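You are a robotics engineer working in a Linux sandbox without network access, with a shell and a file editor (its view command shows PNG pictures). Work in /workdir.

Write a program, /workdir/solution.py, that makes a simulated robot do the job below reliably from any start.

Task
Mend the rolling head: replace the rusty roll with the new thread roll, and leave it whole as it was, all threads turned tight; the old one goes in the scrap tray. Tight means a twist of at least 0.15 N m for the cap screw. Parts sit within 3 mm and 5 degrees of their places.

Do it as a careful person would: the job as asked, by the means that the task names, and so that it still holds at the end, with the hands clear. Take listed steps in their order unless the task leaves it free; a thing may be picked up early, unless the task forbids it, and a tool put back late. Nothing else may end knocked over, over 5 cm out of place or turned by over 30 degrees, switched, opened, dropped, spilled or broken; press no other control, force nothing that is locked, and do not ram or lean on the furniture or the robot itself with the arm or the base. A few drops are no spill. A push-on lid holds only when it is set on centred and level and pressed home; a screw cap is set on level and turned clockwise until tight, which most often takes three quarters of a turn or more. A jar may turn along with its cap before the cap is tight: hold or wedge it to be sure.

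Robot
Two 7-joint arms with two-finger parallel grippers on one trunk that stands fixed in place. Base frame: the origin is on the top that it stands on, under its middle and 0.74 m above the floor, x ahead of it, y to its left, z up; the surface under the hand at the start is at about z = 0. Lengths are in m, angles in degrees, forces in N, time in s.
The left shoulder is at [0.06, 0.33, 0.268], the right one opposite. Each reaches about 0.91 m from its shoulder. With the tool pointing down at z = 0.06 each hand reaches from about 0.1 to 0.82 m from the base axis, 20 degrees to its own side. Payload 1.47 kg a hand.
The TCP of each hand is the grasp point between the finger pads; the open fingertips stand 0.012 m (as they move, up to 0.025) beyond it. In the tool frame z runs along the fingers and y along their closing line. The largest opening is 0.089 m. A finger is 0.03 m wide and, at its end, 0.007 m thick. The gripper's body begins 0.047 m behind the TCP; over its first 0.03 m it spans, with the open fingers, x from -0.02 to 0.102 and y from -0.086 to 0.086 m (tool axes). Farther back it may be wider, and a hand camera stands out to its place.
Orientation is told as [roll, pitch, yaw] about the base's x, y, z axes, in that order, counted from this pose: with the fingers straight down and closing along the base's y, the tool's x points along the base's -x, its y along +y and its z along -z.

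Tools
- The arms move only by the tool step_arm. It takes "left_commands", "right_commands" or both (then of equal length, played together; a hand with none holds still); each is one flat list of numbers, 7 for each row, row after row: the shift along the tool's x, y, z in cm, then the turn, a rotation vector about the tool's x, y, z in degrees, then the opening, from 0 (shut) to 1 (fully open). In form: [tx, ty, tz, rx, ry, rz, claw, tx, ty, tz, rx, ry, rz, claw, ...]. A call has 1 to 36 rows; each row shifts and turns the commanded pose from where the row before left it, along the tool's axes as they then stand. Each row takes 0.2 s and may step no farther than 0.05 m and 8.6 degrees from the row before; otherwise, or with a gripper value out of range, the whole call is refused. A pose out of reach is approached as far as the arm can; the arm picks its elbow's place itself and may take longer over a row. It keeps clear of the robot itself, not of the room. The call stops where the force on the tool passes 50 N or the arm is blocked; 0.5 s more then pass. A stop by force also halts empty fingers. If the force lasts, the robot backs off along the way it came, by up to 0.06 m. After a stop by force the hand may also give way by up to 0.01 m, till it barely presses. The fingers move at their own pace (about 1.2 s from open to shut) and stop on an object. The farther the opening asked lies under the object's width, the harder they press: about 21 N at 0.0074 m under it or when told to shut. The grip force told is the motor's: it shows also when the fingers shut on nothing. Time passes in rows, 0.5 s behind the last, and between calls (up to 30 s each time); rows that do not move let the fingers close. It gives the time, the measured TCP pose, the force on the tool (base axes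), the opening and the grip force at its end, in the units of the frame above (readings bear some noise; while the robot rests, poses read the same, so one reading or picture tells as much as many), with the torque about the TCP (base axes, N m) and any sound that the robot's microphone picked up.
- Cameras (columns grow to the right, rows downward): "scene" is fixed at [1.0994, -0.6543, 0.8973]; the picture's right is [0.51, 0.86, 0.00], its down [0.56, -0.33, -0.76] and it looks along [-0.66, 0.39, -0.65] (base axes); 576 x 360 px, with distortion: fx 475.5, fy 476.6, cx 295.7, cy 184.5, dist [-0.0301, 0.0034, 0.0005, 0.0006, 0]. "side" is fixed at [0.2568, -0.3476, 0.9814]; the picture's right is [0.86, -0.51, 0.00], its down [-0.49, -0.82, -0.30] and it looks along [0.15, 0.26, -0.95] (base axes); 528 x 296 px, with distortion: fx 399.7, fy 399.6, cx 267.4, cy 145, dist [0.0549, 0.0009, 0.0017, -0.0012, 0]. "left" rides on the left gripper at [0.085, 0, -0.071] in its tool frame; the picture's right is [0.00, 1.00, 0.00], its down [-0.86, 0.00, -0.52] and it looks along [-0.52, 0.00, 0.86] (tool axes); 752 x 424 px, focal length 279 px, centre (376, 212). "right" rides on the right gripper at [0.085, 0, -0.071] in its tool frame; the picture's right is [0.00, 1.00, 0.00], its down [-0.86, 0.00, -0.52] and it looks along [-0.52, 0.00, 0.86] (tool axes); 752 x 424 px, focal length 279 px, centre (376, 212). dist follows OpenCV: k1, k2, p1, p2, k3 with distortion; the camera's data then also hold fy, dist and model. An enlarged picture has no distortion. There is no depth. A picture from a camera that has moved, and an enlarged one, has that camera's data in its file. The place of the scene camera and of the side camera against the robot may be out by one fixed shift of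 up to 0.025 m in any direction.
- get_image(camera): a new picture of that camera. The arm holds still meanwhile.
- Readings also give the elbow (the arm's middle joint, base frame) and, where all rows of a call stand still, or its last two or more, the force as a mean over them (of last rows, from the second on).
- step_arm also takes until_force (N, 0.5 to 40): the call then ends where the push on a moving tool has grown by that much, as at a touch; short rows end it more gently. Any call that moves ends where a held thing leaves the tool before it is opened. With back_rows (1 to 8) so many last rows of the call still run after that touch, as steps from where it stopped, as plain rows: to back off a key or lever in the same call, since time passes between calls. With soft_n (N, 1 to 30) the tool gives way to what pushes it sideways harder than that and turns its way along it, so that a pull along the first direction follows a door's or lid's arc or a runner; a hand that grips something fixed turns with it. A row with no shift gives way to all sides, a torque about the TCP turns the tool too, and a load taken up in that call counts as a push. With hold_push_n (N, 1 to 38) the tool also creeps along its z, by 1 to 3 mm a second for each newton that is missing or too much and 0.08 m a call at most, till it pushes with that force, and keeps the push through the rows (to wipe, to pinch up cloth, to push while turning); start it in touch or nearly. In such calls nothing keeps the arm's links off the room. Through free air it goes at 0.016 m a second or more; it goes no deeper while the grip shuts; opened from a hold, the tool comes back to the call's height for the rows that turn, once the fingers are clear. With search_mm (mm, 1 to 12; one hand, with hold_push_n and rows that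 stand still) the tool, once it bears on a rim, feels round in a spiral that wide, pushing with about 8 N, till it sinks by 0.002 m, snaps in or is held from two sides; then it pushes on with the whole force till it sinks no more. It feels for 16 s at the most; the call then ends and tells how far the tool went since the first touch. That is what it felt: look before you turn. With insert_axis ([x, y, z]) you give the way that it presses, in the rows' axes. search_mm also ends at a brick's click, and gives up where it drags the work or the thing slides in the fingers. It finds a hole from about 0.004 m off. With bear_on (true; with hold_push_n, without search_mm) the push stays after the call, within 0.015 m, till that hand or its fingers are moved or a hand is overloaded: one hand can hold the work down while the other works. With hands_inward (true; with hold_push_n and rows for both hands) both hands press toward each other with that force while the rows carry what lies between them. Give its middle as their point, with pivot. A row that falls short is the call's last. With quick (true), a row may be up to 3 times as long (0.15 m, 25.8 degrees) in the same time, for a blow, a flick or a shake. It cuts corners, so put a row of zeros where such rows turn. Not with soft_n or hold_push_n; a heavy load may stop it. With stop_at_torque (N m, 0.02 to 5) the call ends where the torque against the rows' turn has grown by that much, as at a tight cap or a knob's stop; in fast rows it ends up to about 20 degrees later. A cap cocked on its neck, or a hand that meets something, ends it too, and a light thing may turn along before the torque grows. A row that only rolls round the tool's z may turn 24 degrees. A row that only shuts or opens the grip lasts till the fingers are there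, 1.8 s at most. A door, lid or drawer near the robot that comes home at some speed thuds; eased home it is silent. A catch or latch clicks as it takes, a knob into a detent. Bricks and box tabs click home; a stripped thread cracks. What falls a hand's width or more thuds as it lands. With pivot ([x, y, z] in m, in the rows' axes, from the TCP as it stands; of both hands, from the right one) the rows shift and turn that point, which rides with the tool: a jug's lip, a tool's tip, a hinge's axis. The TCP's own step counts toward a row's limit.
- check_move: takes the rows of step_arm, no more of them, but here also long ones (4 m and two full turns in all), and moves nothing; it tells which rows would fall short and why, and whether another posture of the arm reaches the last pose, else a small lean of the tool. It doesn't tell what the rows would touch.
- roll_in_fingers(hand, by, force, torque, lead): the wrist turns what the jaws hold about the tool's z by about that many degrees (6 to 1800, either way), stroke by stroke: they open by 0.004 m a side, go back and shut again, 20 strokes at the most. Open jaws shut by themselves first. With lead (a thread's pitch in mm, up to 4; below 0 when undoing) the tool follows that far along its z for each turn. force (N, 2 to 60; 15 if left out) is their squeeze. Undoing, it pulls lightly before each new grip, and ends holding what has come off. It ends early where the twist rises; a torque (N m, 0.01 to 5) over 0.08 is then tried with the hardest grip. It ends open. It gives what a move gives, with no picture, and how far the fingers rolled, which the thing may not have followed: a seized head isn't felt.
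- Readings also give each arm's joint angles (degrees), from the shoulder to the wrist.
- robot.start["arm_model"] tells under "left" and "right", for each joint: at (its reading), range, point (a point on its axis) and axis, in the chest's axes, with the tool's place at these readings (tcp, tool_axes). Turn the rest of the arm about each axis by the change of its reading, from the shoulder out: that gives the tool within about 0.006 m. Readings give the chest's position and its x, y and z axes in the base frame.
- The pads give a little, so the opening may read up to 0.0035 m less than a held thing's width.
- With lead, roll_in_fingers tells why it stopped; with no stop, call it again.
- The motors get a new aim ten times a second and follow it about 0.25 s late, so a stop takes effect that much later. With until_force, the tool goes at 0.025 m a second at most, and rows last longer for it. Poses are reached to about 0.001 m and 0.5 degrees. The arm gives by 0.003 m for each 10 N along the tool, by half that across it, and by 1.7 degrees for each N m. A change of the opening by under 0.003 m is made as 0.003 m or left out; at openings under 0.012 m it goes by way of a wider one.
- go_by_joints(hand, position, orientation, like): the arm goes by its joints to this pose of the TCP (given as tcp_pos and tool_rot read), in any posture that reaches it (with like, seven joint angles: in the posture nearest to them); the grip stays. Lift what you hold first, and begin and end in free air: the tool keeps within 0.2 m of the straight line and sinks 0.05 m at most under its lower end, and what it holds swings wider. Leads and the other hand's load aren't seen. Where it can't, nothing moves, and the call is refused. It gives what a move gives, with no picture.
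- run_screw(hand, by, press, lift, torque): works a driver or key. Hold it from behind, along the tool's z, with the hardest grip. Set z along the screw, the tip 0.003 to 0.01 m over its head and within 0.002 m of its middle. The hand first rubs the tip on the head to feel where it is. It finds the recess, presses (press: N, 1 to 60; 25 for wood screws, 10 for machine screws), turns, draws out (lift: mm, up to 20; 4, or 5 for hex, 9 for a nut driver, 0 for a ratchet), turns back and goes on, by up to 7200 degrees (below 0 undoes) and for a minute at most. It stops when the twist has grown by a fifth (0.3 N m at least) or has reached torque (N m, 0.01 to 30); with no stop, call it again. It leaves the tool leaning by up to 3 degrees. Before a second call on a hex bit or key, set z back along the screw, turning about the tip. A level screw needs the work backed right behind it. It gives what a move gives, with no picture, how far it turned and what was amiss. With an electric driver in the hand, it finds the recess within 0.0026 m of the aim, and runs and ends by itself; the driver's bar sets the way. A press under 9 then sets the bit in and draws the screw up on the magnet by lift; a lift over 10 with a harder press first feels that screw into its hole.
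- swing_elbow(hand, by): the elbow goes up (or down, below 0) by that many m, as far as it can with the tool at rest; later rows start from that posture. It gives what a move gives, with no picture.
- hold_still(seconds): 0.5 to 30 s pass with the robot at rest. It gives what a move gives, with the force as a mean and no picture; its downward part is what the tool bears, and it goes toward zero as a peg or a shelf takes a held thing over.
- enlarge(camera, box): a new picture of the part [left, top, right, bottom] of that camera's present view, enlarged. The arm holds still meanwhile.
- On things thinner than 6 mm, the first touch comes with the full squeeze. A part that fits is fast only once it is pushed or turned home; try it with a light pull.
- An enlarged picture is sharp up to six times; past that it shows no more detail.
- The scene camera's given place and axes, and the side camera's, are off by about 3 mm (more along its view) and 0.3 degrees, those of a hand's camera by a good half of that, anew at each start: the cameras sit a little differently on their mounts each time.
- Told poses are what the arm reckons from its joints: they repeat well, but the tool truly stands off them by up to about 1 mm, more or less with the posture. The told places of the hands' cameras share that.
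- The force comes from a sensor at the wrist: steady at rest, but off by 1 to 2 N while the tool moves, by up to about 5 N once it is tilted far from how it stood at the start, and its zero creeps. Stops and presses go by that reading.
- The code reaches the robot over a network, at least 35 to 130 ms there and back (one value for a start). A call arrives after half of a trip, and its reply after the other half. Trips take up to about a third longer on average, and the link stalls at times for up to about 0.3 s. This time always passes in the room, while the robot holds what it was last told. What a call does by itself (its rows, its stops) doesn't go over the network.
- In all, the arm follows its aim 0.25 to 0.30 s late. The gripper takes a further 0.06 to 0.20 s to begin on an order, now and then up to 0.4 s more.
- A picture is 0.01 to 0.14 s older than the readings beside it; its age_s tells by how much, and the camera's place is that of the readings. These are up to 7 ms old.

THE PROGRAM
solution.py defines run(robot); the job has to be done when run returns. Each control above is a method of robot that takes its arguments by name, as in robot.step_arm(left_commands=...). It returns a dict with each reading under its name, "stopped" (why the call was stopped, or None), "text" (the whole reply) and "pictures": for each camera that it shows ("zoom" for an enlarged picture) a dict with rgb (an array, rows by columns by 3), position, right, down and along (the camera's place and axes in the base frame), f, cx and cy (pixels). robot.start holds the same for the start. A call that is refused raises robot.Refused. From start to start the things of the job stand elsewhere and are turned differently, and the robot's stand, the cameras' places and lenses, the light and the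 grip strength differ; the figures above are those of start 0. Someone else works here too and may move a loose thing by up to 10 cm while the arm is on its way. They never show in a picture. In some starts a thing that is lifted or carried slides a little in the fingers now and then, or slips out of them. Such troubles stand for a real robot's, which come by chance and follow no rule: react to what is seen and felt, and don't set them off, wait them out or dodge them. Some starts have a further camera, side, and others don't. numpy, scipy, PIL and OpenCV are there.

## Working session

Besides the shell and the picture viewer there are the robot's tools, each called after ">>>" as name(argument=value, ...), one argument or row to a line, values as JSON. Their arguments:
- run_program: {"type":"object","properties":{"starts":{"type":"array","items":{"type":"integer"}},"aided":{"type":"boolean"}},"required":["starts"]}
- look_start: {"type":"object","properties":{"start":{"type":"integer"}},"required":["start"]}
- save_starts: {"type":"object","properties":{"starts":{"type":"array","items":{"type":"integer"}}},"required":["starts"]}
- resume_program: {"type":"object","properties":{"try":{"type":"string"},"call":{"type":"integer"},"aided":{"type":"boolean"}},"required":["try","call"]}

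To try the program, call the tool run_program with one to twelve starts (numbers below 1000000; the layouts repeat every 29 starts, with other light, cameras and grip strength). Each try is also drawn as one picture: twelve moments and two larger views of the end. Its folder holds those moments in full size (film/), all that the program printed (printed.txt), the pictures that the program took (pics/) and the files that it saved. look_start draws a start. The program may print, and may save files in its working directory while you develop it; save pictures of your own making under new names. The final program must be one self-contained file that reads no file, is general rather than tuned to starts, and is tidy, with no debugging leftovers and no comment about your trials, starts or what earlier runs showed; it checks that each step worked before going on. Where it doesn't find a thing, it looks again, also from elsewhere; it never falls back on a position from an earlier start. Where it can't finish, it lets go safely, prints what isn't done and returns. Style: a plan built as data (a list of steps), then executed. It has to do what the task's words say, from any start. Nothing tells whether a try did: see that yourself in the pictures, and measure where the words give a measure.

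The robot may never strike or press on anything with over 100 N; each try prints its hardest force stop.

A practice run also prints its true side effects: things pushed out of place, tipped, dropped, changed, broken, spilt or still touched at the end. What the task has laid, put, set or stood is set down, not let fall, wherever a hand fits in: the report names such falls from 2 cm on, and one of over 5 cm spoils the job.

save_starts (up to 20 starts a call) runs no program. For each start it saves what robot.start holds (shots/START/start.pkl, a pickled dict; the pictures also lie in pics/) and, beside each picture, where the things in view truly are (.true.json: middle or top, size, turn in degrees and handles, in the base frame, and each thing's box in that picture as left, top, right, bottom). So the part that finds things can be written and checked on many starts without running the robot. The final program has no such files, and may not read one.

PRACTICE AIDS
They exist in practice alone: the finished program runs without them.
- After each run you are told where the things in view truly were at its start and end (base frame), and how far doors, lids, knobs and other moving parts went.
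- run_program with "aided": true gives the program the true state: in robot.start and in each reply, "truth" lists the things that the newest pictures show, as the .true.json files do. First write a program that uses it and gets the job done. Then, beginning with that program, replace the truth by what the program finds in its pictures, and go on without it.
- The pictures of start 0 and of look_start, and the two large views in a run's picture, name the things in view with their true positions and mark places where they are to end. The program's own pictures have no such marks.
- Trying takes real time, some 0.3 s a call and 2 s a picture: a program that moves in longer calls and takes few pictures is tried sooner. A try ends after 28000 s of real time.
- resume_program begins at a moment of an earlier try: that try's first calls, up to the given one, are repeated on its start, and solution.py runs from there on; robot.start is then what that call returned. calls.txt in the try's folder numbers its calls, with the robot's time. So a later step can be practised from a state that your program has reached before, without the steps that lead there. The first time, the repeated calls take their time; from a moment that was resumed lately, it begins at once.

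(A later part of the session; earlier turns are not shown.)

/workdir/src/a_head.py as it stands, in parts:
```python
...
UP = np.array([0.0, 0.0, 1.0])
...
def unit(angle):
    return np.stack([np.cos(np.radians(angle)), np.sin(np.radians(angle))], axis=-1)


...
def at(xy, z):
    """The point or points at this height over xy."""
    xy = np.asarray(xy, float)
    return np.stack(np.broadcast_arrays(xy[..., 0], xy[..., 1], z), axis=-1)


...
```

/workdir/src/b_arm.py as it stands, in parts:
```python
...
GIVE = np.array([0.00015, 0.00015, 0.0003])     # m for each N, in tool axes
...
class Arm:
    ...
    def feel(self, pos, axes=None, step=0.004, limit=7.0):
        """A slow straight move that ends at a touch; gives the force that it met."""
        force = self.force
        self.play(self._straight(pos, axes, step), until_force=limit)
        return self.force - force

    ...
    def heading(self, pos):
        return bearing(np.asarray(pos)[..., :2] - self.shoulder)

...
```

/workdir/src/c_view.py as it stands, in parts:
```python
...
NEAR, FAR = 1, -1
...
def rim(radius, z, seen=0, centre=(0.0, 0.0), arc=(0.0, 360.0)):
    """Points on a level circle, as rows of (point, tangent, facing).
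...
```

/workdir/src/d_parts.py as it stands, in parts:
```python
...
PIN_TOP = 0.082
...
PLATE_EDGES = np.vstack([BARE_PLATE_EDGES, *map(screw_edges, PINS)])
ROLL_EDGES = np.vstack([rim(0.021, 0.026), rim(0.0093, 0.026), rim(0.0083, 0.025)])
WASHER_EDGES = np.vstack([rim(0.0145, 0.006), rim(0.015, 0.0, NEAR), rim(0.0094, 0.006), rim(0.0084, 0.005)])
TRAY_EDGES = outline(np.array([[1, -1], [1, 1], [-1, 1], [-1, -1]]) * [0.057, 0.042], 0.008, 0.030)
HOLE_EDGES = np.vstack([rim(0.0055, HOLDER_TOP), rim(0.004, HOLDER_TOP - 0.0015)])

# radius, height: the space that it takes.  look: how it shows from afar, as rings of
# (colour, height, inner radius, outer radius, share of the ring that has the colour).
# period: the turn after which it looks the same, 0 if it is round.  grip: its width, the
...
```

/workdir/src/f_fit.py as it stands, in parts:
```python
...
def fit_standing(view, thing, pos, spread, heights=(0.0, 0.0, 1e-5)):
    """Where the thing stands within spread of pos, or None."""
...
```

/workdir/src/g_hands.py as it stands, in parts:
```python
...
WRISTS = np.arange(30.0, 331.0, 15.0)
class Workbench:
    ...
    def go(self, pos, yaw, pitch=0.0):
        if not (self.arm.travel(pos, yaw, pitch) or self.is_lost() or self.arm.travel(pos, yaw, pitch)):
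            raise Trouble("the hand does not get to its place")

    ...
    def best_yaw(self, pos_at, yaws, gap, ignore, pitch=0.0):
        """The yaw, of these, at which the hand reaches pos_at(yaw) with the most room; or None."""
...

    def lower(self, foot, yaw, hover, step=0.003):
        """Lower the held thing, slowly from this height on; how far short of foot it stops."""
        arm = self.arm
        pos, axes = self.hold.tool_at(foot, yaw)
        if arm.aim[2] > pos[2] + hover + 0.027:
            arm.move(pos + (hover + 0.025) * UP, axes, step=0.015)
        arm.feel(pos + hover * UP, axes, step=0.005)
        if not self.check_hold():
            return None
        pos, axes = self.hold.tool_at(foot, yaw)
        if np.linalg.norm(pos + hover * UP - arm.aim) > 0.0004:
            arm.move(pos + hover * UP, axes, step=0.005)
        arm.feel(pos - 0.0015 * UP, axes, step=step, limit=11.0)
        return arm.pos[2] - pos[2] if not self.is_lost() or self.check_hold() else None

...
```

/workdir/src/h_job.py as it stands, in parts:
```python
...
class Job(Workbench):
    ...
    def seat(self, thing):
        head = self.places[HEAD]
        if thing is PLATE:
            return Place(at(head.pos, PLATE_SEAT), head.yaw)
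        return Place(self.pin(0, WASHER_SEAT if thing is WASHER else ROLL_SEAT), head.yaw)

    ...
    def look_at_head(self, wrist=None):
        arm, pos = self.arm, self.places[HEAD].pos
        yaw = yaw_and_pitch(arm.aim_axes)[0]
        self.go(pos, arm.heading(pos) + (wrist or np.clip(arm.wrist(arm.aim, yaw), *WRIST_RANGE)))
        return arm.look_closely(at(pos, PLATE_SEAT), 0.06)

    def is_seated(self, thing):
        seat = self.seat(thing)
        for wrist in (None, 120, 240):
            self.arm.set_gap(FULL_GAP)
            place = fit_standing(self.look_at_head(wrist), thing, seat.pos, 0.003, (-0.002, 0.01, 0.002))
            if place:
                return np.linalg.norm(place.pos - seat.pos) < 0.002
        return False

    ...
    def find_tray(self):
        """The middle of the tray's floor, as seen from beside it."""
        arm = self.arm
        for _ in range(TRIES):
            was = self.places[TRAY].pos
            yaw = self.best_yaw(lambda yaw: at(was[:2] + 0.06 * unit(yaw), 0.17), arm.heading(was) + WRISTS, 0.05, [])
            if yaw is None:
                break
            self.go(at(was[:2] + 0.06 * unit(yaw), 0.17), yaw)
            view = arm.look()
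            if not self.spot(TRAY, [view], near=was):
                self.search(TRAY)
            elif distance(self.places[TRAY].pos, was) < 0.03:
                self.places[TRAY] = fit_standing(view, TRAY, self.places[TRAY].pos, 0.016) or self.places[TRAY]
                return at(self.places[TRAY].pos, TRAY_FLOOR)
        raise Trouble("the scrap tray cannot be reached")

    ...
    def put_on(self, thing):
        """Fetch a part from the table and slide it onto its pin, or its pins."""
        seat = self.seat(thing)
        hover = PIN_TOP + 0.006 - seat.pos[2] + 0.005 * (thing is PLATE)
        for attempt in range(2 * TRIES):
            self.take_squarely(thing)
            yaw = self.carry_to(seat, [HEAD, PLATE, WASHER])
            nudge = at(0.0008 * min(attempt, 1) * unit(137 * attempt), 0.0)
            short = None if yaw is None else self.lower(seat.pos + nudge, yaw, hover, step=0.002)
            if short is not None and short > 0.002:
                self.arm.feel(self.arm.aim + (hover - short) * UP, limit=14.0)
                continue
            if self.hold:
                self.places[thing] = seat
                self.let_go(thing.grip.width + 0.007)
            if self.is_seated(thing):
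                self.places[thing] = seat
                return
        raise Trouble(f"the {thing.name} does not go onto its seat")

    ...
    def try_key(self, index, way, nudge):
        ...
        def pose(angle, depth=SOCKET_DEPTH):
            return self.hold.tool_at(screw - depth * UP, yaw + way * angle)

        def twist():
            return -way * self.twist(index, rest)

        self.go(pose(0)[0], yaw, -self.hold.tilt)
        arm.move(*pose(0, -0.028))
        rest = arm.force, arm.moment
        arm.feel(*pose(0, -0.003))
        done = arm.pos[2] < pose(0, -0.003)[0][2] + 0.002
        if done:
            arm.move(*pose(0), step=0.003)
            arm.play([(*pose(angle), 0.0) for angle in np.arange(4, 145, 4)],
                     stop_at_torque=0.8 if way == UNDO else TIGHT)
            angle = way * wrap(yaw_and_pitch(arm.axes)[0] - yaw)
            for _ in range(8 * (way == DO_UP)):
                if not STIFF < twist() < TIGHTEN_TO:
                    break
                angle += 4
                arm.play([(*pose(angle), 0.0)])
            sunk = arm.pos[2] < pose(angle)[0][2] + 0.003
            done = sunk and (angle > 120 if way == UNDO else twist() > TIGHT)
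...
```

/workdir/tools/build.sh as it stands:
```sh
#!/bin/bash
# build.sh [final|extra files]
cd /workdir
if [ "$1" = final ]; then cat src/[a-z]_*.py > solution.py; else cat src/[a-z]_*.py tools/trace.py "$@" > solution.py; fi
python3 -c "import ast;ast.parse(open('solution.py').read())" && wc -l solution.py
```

```bash
cd /workdir && python3 - <<'EOF'
import re
def sub(f,a,b):
    s=open(f).read();assert s.count(a)==1,(f,a,s.count(a));open(f,'w').write(s.replace(a,b))
open('tools/ed.py','w').write('''def sub(f,a,b):
    import glob
    f=glob.glob('/workdir/src/'+f+'_*.py')[0] if len(f)==1 else f
    s=open(f).read();assert s.count(a)==1,(f,a[:60],s.count(a));open(f,'w').write(s.replace(a,b))
''')
exec(open('tools/ed.py').read())
sub('d','''ROLL_EDGES = np.vstack([rim(0.021, 0.026), rim(0.0093, 0.026), rim(0.0083, 0.025)])
WASHER_EDGES = np.vstack([rim(0.0145, 0.006), rim(0.015, 0.0, NEAR), rim(0.0094, 0.006), rim(0.0084, 0.005)])
''','''ROLL_EDGES = np.vstack([
    rim(0.0082, 0.025, FAR), rim(0.0092, 0.026), rim(0.0205, 0.026), rim(0.0212, 0.0254, NEAR),
    rim(0.023, 0.0238, NEAR), rim(0.023, 0.0038, NEAR)])
WASHER_EDGES = np.vstack([
    rim(0.0083, 0.0008, FAR), rim(0.0083, 0.0052, FAR), rim(0.0091, 0.006), rim(0.0146, 0.006),
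    rim(0.015, 0.0053, NEAR), rim(0.015, 0.0004, NEAR)])
''')
sub('g','''    def lower(self, foot, yaw, hover, step=0.003):
        """Lower the held thing, slowly from this height on; how far short of foot it stops."""
''','''    def lower(self, foot, yaw, hover, pauses=()):
        """Lower the held thing, slowly from the hover height on; how far short of foot it stops.

        At each pause on the way the hand gives way to what pushes the thing sideways.
        """
''')
sub('g','''        arm.feel(pos - 0.0015 * UP, axes, step=step, limit=11.0)
''','''        rest = arm.force
        for height in (*pauses, -0.0015):
            arm.feel(pos + height * UP, axes, step=0.003, limit=11.0)
            if arm.pos[2] > pos[2] + height + 0.002:
                break
            pos = pos + at(GIVE[0] * (arm.force - rest), 0.0)
''')
sub('h','''            short = None if yaw is None else self.lower(seat.pos + nudge, yaw, hover, step=0.002)
''','''            short = None if yaw is None else self.lower(seat.pos + nudge, yaw, hover, [PIN_TOP - 0.005 - seat.pos[2]])
''')
sub('h','''            yaw = self.best_yaw(lambda yaw: at(was[:2] + 0.06 * unit(yaw), 0.17), arm.heading(was) + WRISTS, 0.05, [])
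            if yaw is None:
                break
            self.go(at(was[:2] + 0.06 * unit(yaw), 0.17), yaw)
''','''            yaw = self.best_yaw(lambda yaw: at(was, 0.27), arm.heading(was) + WRISTS, 0.05, [])
            if yaw is None:
                break
            self.go(at(was, 0.27), yaw)
''')
sub('h','''"""The middle of the tray's floor, as seen from beside it."""''','''"""The middle of the tray's floor, as seen from above it."""''')
sub('h','''            place = fit_standing(self.look_at_head(wrist), thing, seat.pos, 0.003, (-0.002, 0.01, 0.002))
''','''            place = fit_standing(self.look_at_head(wrist), thing, seat.pos, 0.001, (-0.002, 0.01, 0.001))
''')
EOF
tools/build.sh
```

```text
1468 solution.py
```

>>> run_program(
  starts=[0,2,4,6,8,9],
  aided=true,
)

```text
start 0: the program ran to its end; ended at 123 s after 66 calls; force stops 0; side effects: none; picture: runs/018_start0/film.png
truly, at the start (base frame, m): thread roll middle [0.233, -0.257, 0.013], turned 141.0 degrees; bronze thrust washer middle [0.367, -0.199, 0.073], turned -45.0 degrees; thread roll middle [0.419, -0.185, 0.057], turned -45.0 degrees; bronze thrust washer middle [0.419, -0.185, 0.073], turned -45.0 degrees; thread roll middle [0.381, -0.147, 0.057], turned -45.0 degrees; bronze thrust washer middle [0.381, -0.147, 0.073], turned -45.0 degrees; front plate middle [0.383, -0.182, 0.089], turned -45.0 degrees; cap screw middle [0.367, -0.199, 0.082], turned -45.0 degrees; cap screw middle [0.419, -0.185, 0.082], turned -45.0 degrees; cap screw middle [0.381, -0.147, 0.082], turned -45.0 degrees; rusty roll middle [0.367, -0.199, 0.057], turned -45.0 degrees; scrap tray top [0.226, -0.005, 0.004], turned -47.0 degrees; leaflet middle [0.615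, -0.003, 0.133], turned -54.0 degrees; tee handled hex key middle [0.555, -0.301, 0.058], turned -45.0 degrees; scrap tray middle [0.226, -0.005, 0.015], turned -47.0 degrees
truly, at the end (base frame, m): thread roll middle [0.233, -0.257, 0.013], turned 141.0 degrees; bronze thrust washer middle [0.367, -0.199, 0.073], turned -45.0 degrees; thread roll middle [0.419, -0.185, 0.057], turned -45.0 degrees; bronze thrust washer middle [0.419, -0.185, 0.073], turned -45.0 degrees; thread roll middle [0.381, -0.147, 0.057], turned -45.0 degrees; bronze thrust washer middle [0.381, -0.147, 0.073], turned -45.0 degrees; front plate middle [0.383, -0.182, 0.089], turned -45.0 degrees; cap screw middle [0.367, -0.199, 0.084], turned -163.0 degrees; cap screw middle [0.419, -0.185, 0.082], turned -45.0 degrees; cap screw middle [0.381, -0.147, 0.082], turned -45.0 degrees; rusty roll middle [0.367, -0.199, 0.057], turned -45.0 degrees; scrap tray top [0.226, -0.005, 0.004], turned -47.0 degrees
Stopped: the screw does not come out.  Not done: undo cap screw 1; undo cap screw 2; undo cap screw 3; lay the front plate aside; lay the washer aside; put the rusty roll in the scrap tray; put the new roll on; put the washer on; put the front plate on; spin cap screw 1 in; spin cap screw 2 in; spin cap screw 3 in; tighten cap screw 1; tighten cap screw 2; tighten cap screw 3; put the hex key back; inspect the head; draw the hand back.

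start 2: the program ran to its end; ended at 716 s after 349 calls; force stops 0; side effects: none; picture: runs/018_start2/film.png
truly, at the start (base frame, m): thread roll middle [0.217, 0.326, 0.013], turned -120.0 degrees; bronze thrust washer middle [0.296, 0.128, 0.073], turned -135.0 degrees; thread roll middle [0.31, 0.076, 0.057], turned -135.0 degrees; bronze thrust washer middle [0.31, 0.076, 0.073], turned -135.0 degrees; thread roll middle [0.348, 0.114, 0.057], turned -135.0 degrees; bronze thrust washer middle [0.348, 0.114, 0.073], turned -135.0 degrees; front plate middle [0.313, 0.111, 0.089], turned -135.0 degrees; cap screw middle [0.296, 0.128, 0.082], turned -135.0 degrees; cap screw middle [0.31, 0.076, 0.082], turned -135.0 degrees; cap screw middle [0.348, 0.114, 0.082], turned -135.0 degrees; rusty roll middle [0.296, 0.128, 0.057], turned -135.0 degrees; scrap tray top [0.443, 0.287, 0.004], turned -162.0 degrees; leaflet middle [0.574, 0.0, 0.133], turned -135.0 degrees; tee handled hex key middle [0.194, -0.06, 0.058], turned -135.0 degrees; scrap tray middle [0.443, 0.287, 0.015], turned -162.0 degrees
truly, at the end (base frame, m): thread roll middle [0.296, 0.128, 0.057], turned 171.0 degrees; bronze thrust washer middle [0.297, 0.128, 0.073], turned 50.0 degrees; thread roll middle [0.31, 0.076, 0.057], turned -135.0 degrees; bronze thrust washer middle [0.31, 0.076, 0.073], turned -135.0 degrees; thread roll middle [0.348, 0.114, 0.057], turned -135.0 degrees; bronze thrust washer middle [0.348, 0.114, 0.073], turned -135.0 degrees; front plate middle [0.313, 0.111, 0.089], turned -135.0 degrees; cap screw middle [0.296, 0.128, 0.082], turned 88.0 degrees; cap screw middle [0.31, 0.076, 0.089], turned -75.0 degrees; cap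 screw middle [0.348, 0.114, 0.089], turned -124.0 degrees; rusty roll middle [0.449, 0.272, 0.017], turned -101.0 degrees; scrap tray top [0.444, 0.281, 0.004], turned -162.0 degrees; tee handled hex key middle [0.194, -0.06, 0.058], turned -135.0 degrees; scrap tray middle [0.444, 0.281, 0.015], turned -162.0 degrees; leaflet middle [0.574, 0.0, 0.133], turned -135.0 degrees
Stopped: row 1 steps farther than a row can; nothing moved.  Not done: spin cap screw 1 in; spin cap screw 2 in; spin cap screw 3 in; tighten cap screw 1; tighten cap screw 2; tighten cap screw 3; put the hex key back; inspect the head; draw the hand back.

start 4: the program ran to its end; ended at 247 s after 104 calls; force stops 0; side effects: none; picture: runs/018_start4/film.png
truly, at the start (base frame, m): thread roll middle [0.326, 0.192, 0.013], turned 141.0 degrees; bronze thrust washer middle [0.226, 0.057, 0.073], turned -135.0 degrees; thread roll middle [0.239, 0.005, 0.057], turned -135.0 degrees; bronze thrust washer middle [0.239, 0.005, 0.073], turned -135.0 degrees; thread roll middle [0.277, 0.043, 0.057], turned -135.0 degrees; bronze thrust washer middle [0.277, 0.043, 0.073], turned -135.0 degrees; front plate middle [0.242, 0.041, 0.089], turned -135.0 degrees; cap screw middle [0.226, 0.057, 0.082], turned -135.0 degrees; cap screw middle [0.239, 0.005, 0.082], turned -135.0 degrees; cap screw middle [0.277, 0.043, 0.082], turned -135.0 degrees; rusty roll middle [0.226, 0.057, 0.057], turned -135.0 degrees; scrap tray top [0.466, 0.162, 0.004], turned -135.0 degrees; leaflet middle [0.481, -0.07, 0.133], turned -136.0 degrees; scrap tray middle [0.466, 0.162, 0.015], turned -135.0 degrees; tee handled hex key middle [0.124, -0.131, 0.058], turned -135.0 degrees
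truly, at the end (base frame, m): thread roll middle [0.326, 0.192, 0.013], turned 141.0 degrees; bronze thrust washer middle [0.226, 0.057, 0.073], turned -135.0 degrees; thread roll middle [0.239, 0.005, 0.057], turned -135.0 degrees; bronze thrust washer middle [0.239, 0.005, 0.073], turned -135.0 degrees; thread roll middle [0.277, 0.043, 0.057], turned -135.0 degrees; bronze thrust washer middle [0.277, 0.043, 0.073], turned -135.0 degrees; front plate middle [0.242, 0.041, 0.089], turned -135.0 degrees; cap screw middle [0.225, 0.058, 0.089], turned -120.0 degrees; cap screw middle [0.239, 0.005, 0.084], turned 112.0 degrees; cap screw middle [0.277, 0.043, 0.082], turned -135.0 degrees; rusty roll middle [0.226, 0.057, 0.057], turned -135.0 degrees; scrap tray top [0.466, 0.162, 0.004], turned -135.0 degrees
Stopped: the screw does not come out.  Not done: undo cap screw 2; undo cap screw 3; lay the front plate aside; lay the washer aside; put the rusty roll in the scrap tray; put the new roll on; put the washer on; put the front plate on; spin cap screw 1 in; spin cap screw 2 in; spin cap screw 3 in; tighten cap screw 1; tighten cap screw 2; tighten cap screw 3; put the hex key back; inspect the head; draw the hand back.

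start 6: the program ran to its end; ended at 586 s after 263 calls; force stops 0; side effects: none; picture: runs/018_start6/film.png
truly, at the start (base frame, m): thread roll middle [0.425, 0.211, 0.013], turned -44.0 degrees; bronze thrust washer middle [0.296, 0.128, 0.073], turned -135.0 degrees; thread roll middle [0.31, 0.076, 0.057], turned -135.0 degrees; bronze thrust washer middle [0.31, 0.076, 0.073], turned -135.0 degrees; thread roll middle [0.348, 0.114, 0.057], turned -135.0 degrees; bronze thrust washer middle [0.348, 0.114, 0.073], turned -135.0 degrees; front plate middle [0.313, 0.111, 0.089], turned -135.0 degrees; cap screw middle [0.296, 0.128, 0.082], turned -135.0 degrees; cap screw middle [0.31, 0.076, 0.082], turned -135.0 degrees; cap screw middle [0.348, 0.114, 0.082], turned -135.0 degrees; rusty roll middle [0.296, 0.128, 0.057], turned -135.0 degrees; scrap tray top [0.315, 0.326, 0.004], turned 34.0 degrees; tee handled hex key middle [0.194, -0.06, 0.058], turned -135.0 degrees; scrap tray middle [0.315, 0.326, 0.015], turned 34.0 degrees; leaflet middle [0.594, -0.046, 0.133], turned -137.0 degrees
truly, at the end (base frame, m): thread roll middle [0.425, 0.211, 0.013], turned -44.0 degrees; bronze thrust washer middle [0.347, -0.034, 0.003], turned 158.0 degrees; thread roll middle [0.31, 0.076, 0.057], turned -135.0 degrees; bronze thrust washer middle [0.31, 0.076, 0.073], turned -135.0 degrees; thread roll middle [0.348, 0.114, 0.057], turned -135.0 degrees; bronze thrust washer middle [0.348, 0.114, 0.073], turned -135.0 degrees; front plate middle [0.486, 0.123, 0.013], turned -136.0 degrees; cap screw middle [0.469, 0.141, 0.011], turned -129.0 degrees; cap screw middle [0.483, 0.088, 0.011], turned -75.0 degrees; cap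 screw middle [0.521, 0.126, 0.011], turned -82.0 degrees; rusty roll middle [0.329, 0.336, 0.017], turned -89.0 degrees; scrap tray top [0.315, 0.326, 0.004], turned 34.0 degrees
Stopped: the scrap tray cannot be reached.  Not done: put the rusty roll in the scrap tray; put the new roll on; put the washer on; put the front plate on; spin cap screw 1 in; spin cap screw 2 in; spin cap screw 3 in; tighten cap screw 1; tighten cap screw 2; tighten cap screw 3; put the hex key back; inspect the head; draw the hand back.

start 8: the program ran to its end; ended at 590 s after 264 calls; force stops 0; side effects: none; picture: runs/018_start8/film.png
truly, at the start (base frame, m): thread roll middle [0.362, 0.318, 0.013], turned -173.0 degrees; bronze thrust washer middle [0.296, 0.199, 0.073], turned -135.0 degrees; thread roll middle [0.31, 0.147, 0.057], turned -135.0 degrees; bronze thrust washer middle [0.31, 0.147, 0.073], turned -135.0 degrees; thread roll middle [0.348, 0.185, 0.057], turned -135.0 degrees; bronze thrust washer middle [0.348, 0.185, 0.073], turned -135.0 degrees; front plate middle [0.313, 0.182, 0.089], turned -135.0 degrees; cap screw middle [0.296, 0.199, 0.082], turned -135.0 degrees; cap screw middle [0.31, 0.147, 0.082], turned -135.0 degrees; cap screw middle [0.348, 0.185, 0.082], turned -135.0 degrees; rusty roll middle [0.296, 0.199, 0.057], turned -135.0 degrees; scrap tray top [0.55, 0.279, 0.004], turned -155.0 degrees; leaflet middle [0.409, -0.082, 0.133], turned -152.0 degrees; tee handled hex key middle [0.194, 0.011, 0.058], turned -135.0 degrees; scrap tray middle [0.55, 0.279, 0.015], turned -155.0 degrees
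truly, at the end (base frame, m): thread roll middle [0.362, 0.318, 0.013], turned -173.0 degrees; bronze thrust washer middle [0.458, 0.142, 0.003], turned -86.0 degrees; thread roll middle [0.31, 0.147, 0.057], turned -135.0 degrees; bronze thrust washer middle [0.31, 0.147, 0.073], turned -135.0 degrees; thread roll middle [0.348, 0.185, 0.057], turned -135.0 degrees; bronze thrust washer middle [0.348, 0.185, 0.073], turned -135.0 degrees; front plate middle [0.296, 0.391, 0.013], turned -15.0 degrees; cap screw middle [0.29, 0.368, 0.011], turned 1.0 degrees; cap screw middle [0.328, 0.406, 0.011], turned 42.0 degrees; cap screw middle [0.276, 0.42, 0.011], turned 42.0 degrees; rusty roll middle [0.552, 0.28, 0.017], turned -92.0 degrees; scrap tray top [0.55, 0.279, 0.004], turned -155.0 degrees
Stopped: the scrap tray cannot be reached.  Not done: put the rusty roll in the scrap tray; put the new roll on; put the washer on; put the front plate on; spin cap screw 1 in; spin cap screw 2 in; spin cap screw 3 in; tighten cap screw 1; tighten cap screw 2; tighten cap screw 3; put the hex key back; inspect the head; draw the hand back.

start 9: the program ran to its end; ended at 782 s after 357 calls; force stops 0; side effects: none; picture: runs/018_start9/film.png
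truly, at the start (base frame, m): thread roll middle [0.036, -0.128, 0.013], turned -88.0 degrees; bronze thrust washer middle [0.169, -0.15, 0.073], turned -90.0 degrees; thread roll middle [0.215, -0.177, 0.057], turned -90.0 degrees; thread roll middle [0.215, -0.123, 0.057], turned -90.0 degrees; bronze thrust washer middle [0.215, -0.123, 0.073], turned -90.0 degrees; front plate middle [0.192, -0.15, 0.089], turned -90.0 degrees; cap screw middle [0.169, -0.15, 0.082], turned -90.0 degrees; cap screw middle [0.216, -0.177, 0.082], turned -90.0 degrees; cap screw middle [0.215, -0.123, 0.082], turned -90.0 degrees; rusty roll middle [0.169, -0.15, 0.057], turned -90.0 degrees; scrap tray top [0.169, 0.093, 0.004], turned -58.0 degrees; leaflet middle [0.508, -0.097, 0.133], turned -92.0 degrees; tee handled hex key middle [0.23, -0.355, 0.058], turned -90.0 degrees; scrap tray middle [0.169, 0.093, 0.015], turned -58.0 degrees
truly, at the end (base frame, m): thread roll middle [0.169, -0.15, 0.057], turned 85.0 degrees; bronze thrust washer middle [0.169, -0.15, 0.073], turned -90.0 degrees; thread roll middle [0.215, -0.177, 0.057], turned -90.0 degrees; bronze thrust washer middle [0.215, -0.177, 0.073], turned -90.0 degrees; thread roll middle [0.215, -0.123, 0.057], turned -90.0 degrees; bronze thrust washer middle [0.215, -0.123, 0.073], turned -90.0 degrees; front plate middle [0.192, -0.15, 0.089], turned -90.0 degrees; cap screw middle [0.169, -0.15, 0.082], turned 114.0 degrees; cap screw middle [0.215, -0.177, 0.083], turned -127.0 degrees; cap screw middle [0.216, -0.123, 0.089], turned -8.0 degrees; rusty roll middle [0.171, 0.095, 0.017], turned -15.0 degrees; scrap tray top [0.169, 0.093, 0.004], turned -58.0 degrees; tee handled hex key middle [0.23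, -0.355, 0.058], turned -90.0 degrees; leaflet middle [0.508, -0.097, 0.133], turned -92.0 degrees; scrap tray middle [0.169, 0.093, 0.015], turned -58.0 degrees
Stopped: row 1 steps farther than a row can; nothing moved.  Not done: spin cap screw 2 in; spin cap screw 3 in; tighten cap screw 1; tighten cap screw 2; tighten cap screw 3; put the hex key back; inspect the head; draw the hand back.
```

```bash
cd /workdir; echo ---0; sed -n '/undo cap screw 1/,$p' runs/018_start0/log.txt | cut -c1-150 | sed -E 's/,\(\[.*\]\) ->/ ->/'; echo ---4; sed -n '/undo cap screw 2/,$p' runs/018_start4/log.txt | cut -c1-150| sed -E 's/,\(\[.*\]\) ->/ ->/'; echo ---2;  sed -n '/rusty roll in the/,$p' runs/018_start2/log.txt | sed -E 's/,\(\[.*\]\) ->/ ->/' | cut -c1-150
```

```text
---0
  55.5 #31  == undo cap screw 1
  55.5 #31  > spin 0,1,24
  68.1 #35   feel [360.8 -206.4 111.5] miss [-0.3 -0.1 0.2] dF [-0.6 -0.3 -0.5] gap 17.2
  72.1 #36   twist 0 -> -0.014 dF [ 0.4  6.4 -4.4] z 112.8 gap 11.7
  76.7 #37   twist 0 -> -0.009209 dF [ 0.7  8.5 -4.1] z 113.1 gap 11.7
  81.6 #38   twist 0 -> -0.006312 dF [ 0.1  6.6 -1. ] z 113.2 gap 11.7
  85.2 #41  spin  -> free 
  86.1 #43  screw_rise P([389.4 -177.7 0.0],225.2),0 -> 0.001005 q0.94
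  86.1 #43  > spin 0,1,24
  92.3 #47   feel [360.8 -206.4 111.5] miss [-0.2 -0.4 0.5] dF [0.4 0.3 0.1] gap 17.5
  96.3 #48   twist 0 -> 0.008323 dF [-0.7  6.9 -1.8] z 113.9 gap 11.7
 100.0 #51  spin  -> free 
 100.9 #53  screw_rise P([389.4 -177.7 0.0],225.2),0 -> 0.001215 q0.82
 100.9 #53  > spin 0,1,24
 107.1 #57   feel [360.8 -206.4 111.5] miss [0.8 -0.0 0.1] dF [ 0.2  0.  -0.2] gap 17.5
 111.1 #58   twist 0 -> -0.02692 dF [-2.4  5.1 -0.2] z 113.9 gap 11.7
 114.8 #61  spin  -> free 
 115.6 #63  screw_rise P([389.4 -177.7 0.0],225.2),0 -> 0.00172 q0.82
 123.1 #66  END
---4
 182.9 #69  == undo cap screw 2
 182.9 #69  > spin 1,1,24
 191.1 #73   feel [237.4 -2.4 111.5] miss [0.5 -0.2 -0.3] dF [-0.1 -0.2  0.2] gap 17.6
 195.4 #74   twist 1 -> 0.02784 dF [ 0.4 -3.8 -3.9] z 112.7 gap 11.5
 200.2 #75   twist 1 -> -0.005633 dF [-1.7 -2.  -1.7] z 113.0 gap 11.5
 204.3 #78  spin  -> free 
 205.4 #80  screw_rise P([247.8 36.8 0.0],135.1),1 -> 0.0005582 q1.00
 205.4 #80  > spin 1,1,24
 212.0 #84   feel [237.4 -2.4 111.5] miss [-0.1 -0.5 0.1] dF [0.1 0.2 0.2] gap 17.6
 216.2 #85   twist 1 -> -0.01418 dF [-1.7 -2.  -1.1] z 113.0 gap 11.5
 219.7 #88  spin  -> free 
 220.6 #90  screw_rise P([247.8 36.8 0.0],135.1),1 -> 0.001439 q1.00
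 220.6 #90  > spin 1,1,24
 227.1 #94   feel [237.4 -2.4 111.5] miss [0.6 -0.0 -0.1] dF [-0.4 -0.2 -0.5] gap 17.6
 231.5 #95   twist 1 -> 0.009034 dF [-1.9 -2.8 -3.4] z 112.7 gap 11.5
 236.4 #96   twist 1 -> 0.009568 dF [-1.6 -3.1 -1.7] z 111.8 gap 13.1
 239.9 #99  spin  -> free 
 240.8 #101  screw_rise P([247.8 36.8 0.0],135.1),1 -> 0.00246 q1.00
 247.4 #104  END
---2
 442.5 #170  == put the rusty roll in the scrap tray
 442.5 #170  > try_to_take rusty_roll
 442.5 #171   choose_grip rusty_roll -> (135.1,0) 
 451.1 #175   feel [297.3 128.6 70.6] miss [0.2 0.3 0.2] dF [-0.1  0.   0.1] gap 53.1
 455.9 #177   feel [297.3 128.6 116.6] miss [0.0 -0.1 -0.5] dF [-0.1 -0.4 -2.5] gap 46.1
 455.9 #178   measure [297.3 128.5 116.1] -> True rusty roll [0.5 -0.7 0.3 0.3 0.0] q0.72 pic23 err [-1.1 0.5 0.8] tilt 0
 455.9 #178  try_to_take  -> True 
 455.9 #178  > find_tray 
 460.4 #182   sighting (_),scrap_tray -> [442.0 289.0] pic24
 460.4 #182   fit_standing scrap_tray,[442.0 289.0 0.0],0.016 -> P([449.7 276.1 -0.0],17.7) q0.53 pic24 true [443.0 287.0 0.0] tilt 0
 460.4 #182  find_tray  -> [449.7 276.1 4.0] 
 460.4 #183  measure [447.8 284.2 269.2] -> True rusty roll [0.8 -0.2 0.7 -0.1 0.0] q0.83 pic25 err [-1.5 0.5 -0.5] tilt 0
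 460.4 #183  > try_to_set_down P([449.7 276.1 4.0],0.0),(scrap_tray)
 463.6 #186   measure [448.8 275.5 166.6] -> True rusty roll [0.7 -0.3 1.1 -0.1 0.0] q0.83 pic26 err [-1.4 0.8 -0.5] tilt 0
 467.8 #188    ! step_arm stopped in row 5 (left hand): the force on the tool changed by as much as was asked; the commanded pose now lies on the row'
 467.8 #188    feel [449.0 275.9 43.1] miss [-0.3 0.1 1.8] dF [0.  0.4 0.2] gap 46.1
 467.8 #189    measure [448.7 276.0 44.9] -> True rusty roll [0.9 -0.4 3.6 -0.0 0.0] q0.88 pic27 err [-1.6 0.5 0.3] tilt 0
 470.5 #191    feel [448.7 275.8 32.1] miss [0.6 0.1 1.8] dF [-1.   0.3  3.6] gap 46.1
 470.5 #191   lower [449.7 276.1 4.0],172.1,0.012 -> 0.0003056 
 474.6 #193  try_to_set_down  -> True 
 474.6 #193   > find_tray 
 477.0 #197    sighting (_),scrap_tray -> [443.7 283.1] pic28
 477.0 #197    fit_standing scrap_tray,[443.7 283.1 0.0],0.016 -> P([451.0 270.8 -0.0],17.7) q0.55 pic28 true [444.0 281.0 0.0] tilt 0
 477.0 #197   find_tray  -> [451.0 270.8 4.0] 
 477.0 #198   sighting (_),rusty_roll -> [451.3 271.8] pic29
 477.0 #198  is_scrapped  -> True 
 477.0 #198  == put the new roll on
 477.0 #198  > try_to_take new_roll
 477.0 #199    ! check_move left hand would fall short: row 5 (row 5: joint 2, 4 at its end (1 is at the shoulder); short by 0.044 m and 0.0 degrees; 
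 477.0 #200    ! check_move left hand would fall short: row 5 (row 5: joint 2, 4 at its end (1 is at the shoulder); short by 0.044 m and 0.0 degrees; 
 477.0 #201    ! check_move left hand would fall short: row 5 (row 5: joint 2, 4 at its end (1 is at the shoulder); short by 0.043 m and 0.0 degrees; 
 477.0 #202    ! check_move left hand would fall short: row 5 (row 5: joint 2, 4 at its end (1 is at the shoulder); short by 0.044 m and 0.0 degrees; 
 477.0 #203    ! check_move left hand would fall short: row 5 (row 5: joint 2, 4 at its end (1 is at the shoulder); short by 0.044 m and 0.0 degrees; 
 477.0 #204   choose_grip new_roll -> (179.3,-15) 
 482.2 #207   sighting (_),new_roll -> [219.0 326.0] pic30
 483.9 #209   fit_standing new_roll,[219.0 326.0 0.0],0.008 -> P([218.0 326.4 0.0],0.0) q0.91 pic31 true [217.0 326.0 0.0] tilt 0
 487.9 #211   feel [221.5 326.3 29.7] miss [0.5 0.8 -0.1] dF [-0.2  0.   0.2] gap 60.3
 491.6 #213   feel [221.5 326.3 44.7] miss [-0.2 0.7 -0.1] dF [ 0.2  0.1 -3.4] gap 46.1
 491.6 #214   measure [221.3 327.0 44.6] -> True new roll [-2.4 -0.3 4.2 14.8 0.0] q0.85 pic32 err [-0.8 0.3 0.3] tilt 0
 491.6 #214  try_to_take  -> True 
 491.6 #214  > set_aside 
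 491.6 #214   > try_to_set_down P([306.0 262.0 0.0],0.0)
 495.8 #218    measure [308.3 265.2 169.2] -> True new roll [-2.8 0.3 4.5 14.8 0.0] q0.91 pic33 err [-1.5 -1.0 -0.0] tilt 0
 499.6 #220     feel [307.7 265.5 41.6] miss [-0.6 0.2 0.1] dF [ 0.1 -0.1  0.2] gap 46.1
 499.6 #221     measure [307.1 265.7 41.7] -> True new roll [-2.6 0.4 4.2 14.8 0.0] q0.92 pic34 err [-1.4 0.1 0.7] tilt 0
 501.5 #222     feel [307.5 265.3 27.9] miss [1.1 1.0 1.7] dF [-0.3  0.2  4.4] gap 46.1
 501.5 #222    lower [306.0 262.0 0.0],239.5,0.012 -> 0.0002462 
 505.6 #224   try_to_set_down  -> True 
 505.6 #224  > try_to_take new_roll
 505.6 #225   choose_grip new_roll -> (269.5,0) 
 508.6 #228   sighting (_),new_roll -> [306.2 263.8] pic35
 510.3 #230   fit_standing new_roll,[306.2 263.8 0.0],0.008 -> P([306.6 262.7 0.0],-0.0) q0.93 pic36 true [306.0 262.0 0.0] tilt 0
 514.2 #232   feel [306.6 262.7 26.6] miss [-0.2 -0.1 0.1] dF [ 0.2  0.  -0.1] gap 60.3
 517.6 #234   feel [306.6 262.7 41.6] miss [-0.4 0.5 -0.2] dF [ 0.   0.2 -2.2] gap 46.1
 517.6 #235   measure [306.2 263.2 41.4] -> True new roll [-1.0 0.5 17.7 -2.5 0.0] q0.58 pic37 err [1.3 -0.7 -2.3] tilt 0
 517.6 #235  try_to_take  -> True 
 524.3 #239  measure [298.1 129.4 183.6] -> True new roll [0.7 -1.0 17.1 -0.4 0.0] q0.88 pic38 err [-0.2 1.3 0.6] tilt 2
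 527.4 #241   feel [296.0 128.5 131.1] miss [0.4 0.4 -0.4] dF [ 0.1  0.3 -0.1] gap 45.5
 527.4 #242   measure [296.4 128.9 130.7] -> True new roll [0.7 -0.7 17.2 -0.3 0.0] q0.89 pic39 err [-1.2 1.0 0.5] tilt 0
 529.1 #243   feel [296.2 128.7 120.2] miss [-0.0 -0.1 0.1] dF [-0.9 -1.   0.6] gap 45.5
 532.1 #244   feel [296.1 128.5 85.7] miss [0.6 -0.2 1.7] dF [-0.2  1.1  4.6] gap 45.5
 532.1 #244  lower [297.3 128.6 44.0],135.1,0.044,(0.033) -> 0.0001778 
 537.9 #249   fit_standing new_roll,[297.3 128.6 44.0],0.001,(-0.002,0.01,0.001) -> P([298.4 127.8 45.7],0.0) q0.68 pic40 true [297.0 128.0 44.0] tilt
 537.9 #249  is_seated new_roll -> False 
 537.9 #249  > try_to_take new_roll
 537.9 #250   choose_grip new_roll -> (135.1,0) 
 544.4 #254   feel [297.3 128.6 70.6] miss [0.2 0.2 -0.1] dF [ 0.2 -0.3  0.1] gap 52.8
 549.3 #256   feel [297.3 128.6 116.6] miss [0.9 0.5 -0.6] dF [ 2.6  2.6 -2.5] gap 45.5
 549.3 #257   measure [298.2 129.1 116.0] -> True new roll [0.7 -0.7 0.5 0.0 0.0] q0.80 pic41 err [-0.8 0.9 0.5] tilt 0
 549.3 #257  try_to_take  -> True 
 551.5 #261  measure [297.1 128.5 166.3] -> True new roll [0.5 -0.8 3.5 0.0 0.0] q0.88 pic42 err [-0.9 0.5 -0.2] tilt 0
 554.4 #263   feel [295.8 128.9 117.5] miss [0.0 0.7 -0.3] dF [ 0.2  0.  -0.3] gap 45.5
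 554.4 #264   measure [295.8 129.6 117.2] -> True new roll [0.1 -0.9 3.8 -0.2 0.0] q0.76 pic43 err [-0.9 1.2 -0.6] tilt 0
 556.8 #266   feel [295.9 128.6 106.8] miss [0.5 -0.3 1.5] dF [ 0.4 -2.9  2.8] gap 45.5
 559.9 #267   feel [296.0 128.1 72.3] miss [0.4 0.3 1.7] dF [0.2 0.4 2. ] gap 45.5
 559.9 #267  lower [296.7 129.1 44.0],135.1,0.044,(0.033) -> 0.0002072 
 566.3 #272   fit_standing new_roll,[297.3 128.6 44.0],0.001,(-0.002,0.01,0.001) -> P([297.9 128.3 45.2],-0.0) q0.68 pic44 true [296.0 128.0 44.0] til
 566.3 #272  is_seated new_roll -> True 
 566.3 #272  == put the washer on
 566.3 #272  > try_to_take washer
 566.3 #273   choose_grip washer -> (198.3,0) 
 570.5 #276   sighting (_),washer -> [455.0 148.0] pic45
 570.5 #276  try_to_take  -> False 
 570.5 #276  > try_to_take washer
 570.5 #277   choose_grip washer -> (230.3,0) 
 573.3 #280   sighting (_),washer -> [455.0 148.0] pic46
 575.0 #282   fit_standing washer,[455.0 148.0 0.0],0.008 -> P([454.8 147.7 -0.6],-0.0) q0.95 pic47 true [454.0 147.0 0.0] tilt 0
 578.1 #284   feel [454.8 147.7 25.5] miss [-0.1 0.3 0.4] dF [ 0.  -0.1 -0.3] gap 44.4
 581.0 #286   feel [454.8 147.7 40.5] miss [-0.4 0.1 0.0] dF [0.  0.1 0.1] gap 29.6
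 581.0 #287   measure [454.4 147.8 40.5] -> True washer [-0.2 0.3 20.3 -0.3 -0.0] q0.97 pic48 err [-0.8 -0.2 -0.9] tilt 0
 581.0 #287  try_to_take  -> True 
 586.1 #291  measure [297.4 129.7 166.5] -> True washer [-0.9 -1.0 20.3 -0.2 0.0] q0.92 pic49 err [0.3 1.2 -0.8] tilt 0
 589.0 #293   feel [297.1 127.3 114.3] miss [0.2 0.5 -0.2] dF [0.  0.  0.3] gap 29.6
 589.0 #294   measure [297.3 127.8 114.1] -> True washer [-0.9 -0.9 20.5 -0.2 0.0] q0.94 pic50 err [-0.2 1.6 -0.4] tilt 0
 590.7 #295   feel [297.2 127.4 103.5] miss [0.2 0.1 0.7] dF [-0.4 -0.1  0.4] gap 29.6
 591.9 #296   feel [297.2 127.4 95.0] miss [0.3 0.1 0.9] dF [-0.6  0.2  1.8] gap 29.6
 591.9 #296  lower [297.3 128.6 70.0],135.1,0.018,(0.007) -> -0.000577 
 597.5 #301   fit_standing washer,[297.3 128.6 70.0],0.001,(-0.002,0.01,0.001) -> P([297.6 128.5 70.0],0.0) q0.64 pic51 true [297.0 128.0 70.0] tilt 0
 597.5 #301  is_seated washer -> True 
 597.5 #301  == put the front plate on
 597.5 #301  > try_to_take front_plate
 597.5 #302   choose_grip front_plate -> (375,0) 
 603.5 #305   sighting (_),front_plate -> [143.1 100.7] pic52
 605.1 #307   fit_standing front_plate,[143.1 100.7 0.0],0.008 -> P([146.5 101.2 -0.1],15.1) q0.91 pic53 true [153.0 103.0 0.0] tilt 0
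 609.3 #309   feel [154.7 103.4 37.2] miss [-0.2 0.3 -0.1] dF [-0.1  0.2 -0.5] gap 33.6
 612.0 #311   feel [154.7 103.4 52.2] miss [0.1 0.3 0.2] dF [ 0.3  0.2 -3. ] gap 26.1
 612.0 #312   measure [154.8 103.7 52.4] -> True front plate [8.1 -0.0 11.3 -0.3 0.1] q0.82 pic54 err [-6.2 -0.1 0.1] tilt 0
 612.0 #312  try_to_take  -> True 
 617.8 #316  measure [313.4 112.5 177.2] -> True front plate [9.2 -0.9 11.4 -0.3 0.1] q0.83 pic55 err [-7.9 1.5 -0.2] tilt 0
 620.7 #318   feel [312.1 112.6 130.4] miss [-0.2 -0.5 0.1] dF [-0.2  0.  -0.1] gap 26.1
 620.7 #319   measure [311.9 112.1 130.5] -> True front plate [9.4 -1.0 11.6 -0.2 0.1] q0.84 pic56 err [-8.0 1.0 -0.1] tilt 0
 622.7 #320   feel [311.9 112.6 114.6] miss [-0.1 -0.4 0.7] dF [0.2 0.9 1. ] gap 26.1
 623.6 #321   feel [311.9 112.8 112.1] miss [0.1 -0.7 1.6] dF [-0.7 -0.7  2.7] gap 26.1
 623.6 #321  lower [319.3 106.7 76.0],135,0.017,(0.001) -> 0.0001042 
 629.0 #326   fit_standing front_plate,[319.3 106.7 76.0],0.001,(-0.002,0.01,0.001) -> P([319.0 106.4 76.1],15.1) q0.84 pic57 true [312.0 111.0 76.0] 
 629.0 #326  is_seated front_plate -> True 
 629.0 #326  == spin cap screw 1 in
 629.0 #326  > spin 0,-1,24
 634.9 #330   feel [290.6 135.3 111.5] miss [0.5 -0.3 0.1] dF [0.5 0.  0. ] gap 17.7
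 639.0 #331   twist 0 -> 0.03121 dF [-6.8 -4.7  3.2] z 111.0 gap 12.8
 643.7 #332   twist 0 -> 0.02235 dF [-6.3 -3.1  2.6] z 110.9 gap 12.8
 648.4 #333   twist 0 -> 0.03114 dF [-4.9 -3.4  2.1] z 111.7 gap 12.8
 653.3 #334   twist 0 -> 0.02191 dF [-4.4 -5.9 -0.5] z 111.6 gap 12.8
 658.2 #335   twist 0 -> 0.03611 dF [-4.8 -5.2  2.1] z 112.1 gap 12.8
 662.8 #336   twist 0 -> 0.02191 dF [-4.4 -5.9  1.9] z 112.4 gap 12.8
 667.5 #337   twist 0 -> 0.01334 dF [-3.8 -3.5  1.6] z 112.4 gap 12.8
 672.4 #338   twist 0 -> 0.01829 dF [-2.5 -6.   0.6] z 113.2 gap 12.8
 677.3 #339   twist 0 -> 0.01493 dF [-3.3 -5.8  1.2] z 113.4 gap 12.8
 682.0 #340   twist 0 -> 0.01756 dF [-1.4 -7.2 -0.6] z 112.9 gap 13.3
 686.6 #341   twist 0 -> -0.001374 dF [-2.3 -5.4  0.8] z 114.4 gap 13.3
 691.3 #342   twist 0 -> 0.01867 dF [-2.3 -5.5  0.6] z 114.4 gap 13.3
 696.4 #343   twist 0 -> 0.02314 dF [-0.7 -6.9 -0.5] z 115.3 gap 13.3
 701.0 #344   twist 0 -> 0.02802 dF [-0.8 -4.4 -0.2] z 115.4 gap 12.8
 705.8 #345   twist 0 -> 0.01273 dF [-1.1 -3.5  0.9] z 115.4 gap 11.6
 710.5 #346   twist 0 -> 0.03438 dF [ 0.4 -0.6  4.6] z 117.4 gap 0.0
 715.3 #347   ! step_arm stopped in row 12 (left hand): the held thing left the tool; the commanded pose is now the measured one
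 716.3 #349  ! step_arm stopped in row 3 (left hand): the held thing left the tool; the commanded pose is now the measured one
 716.3 #349  END
```

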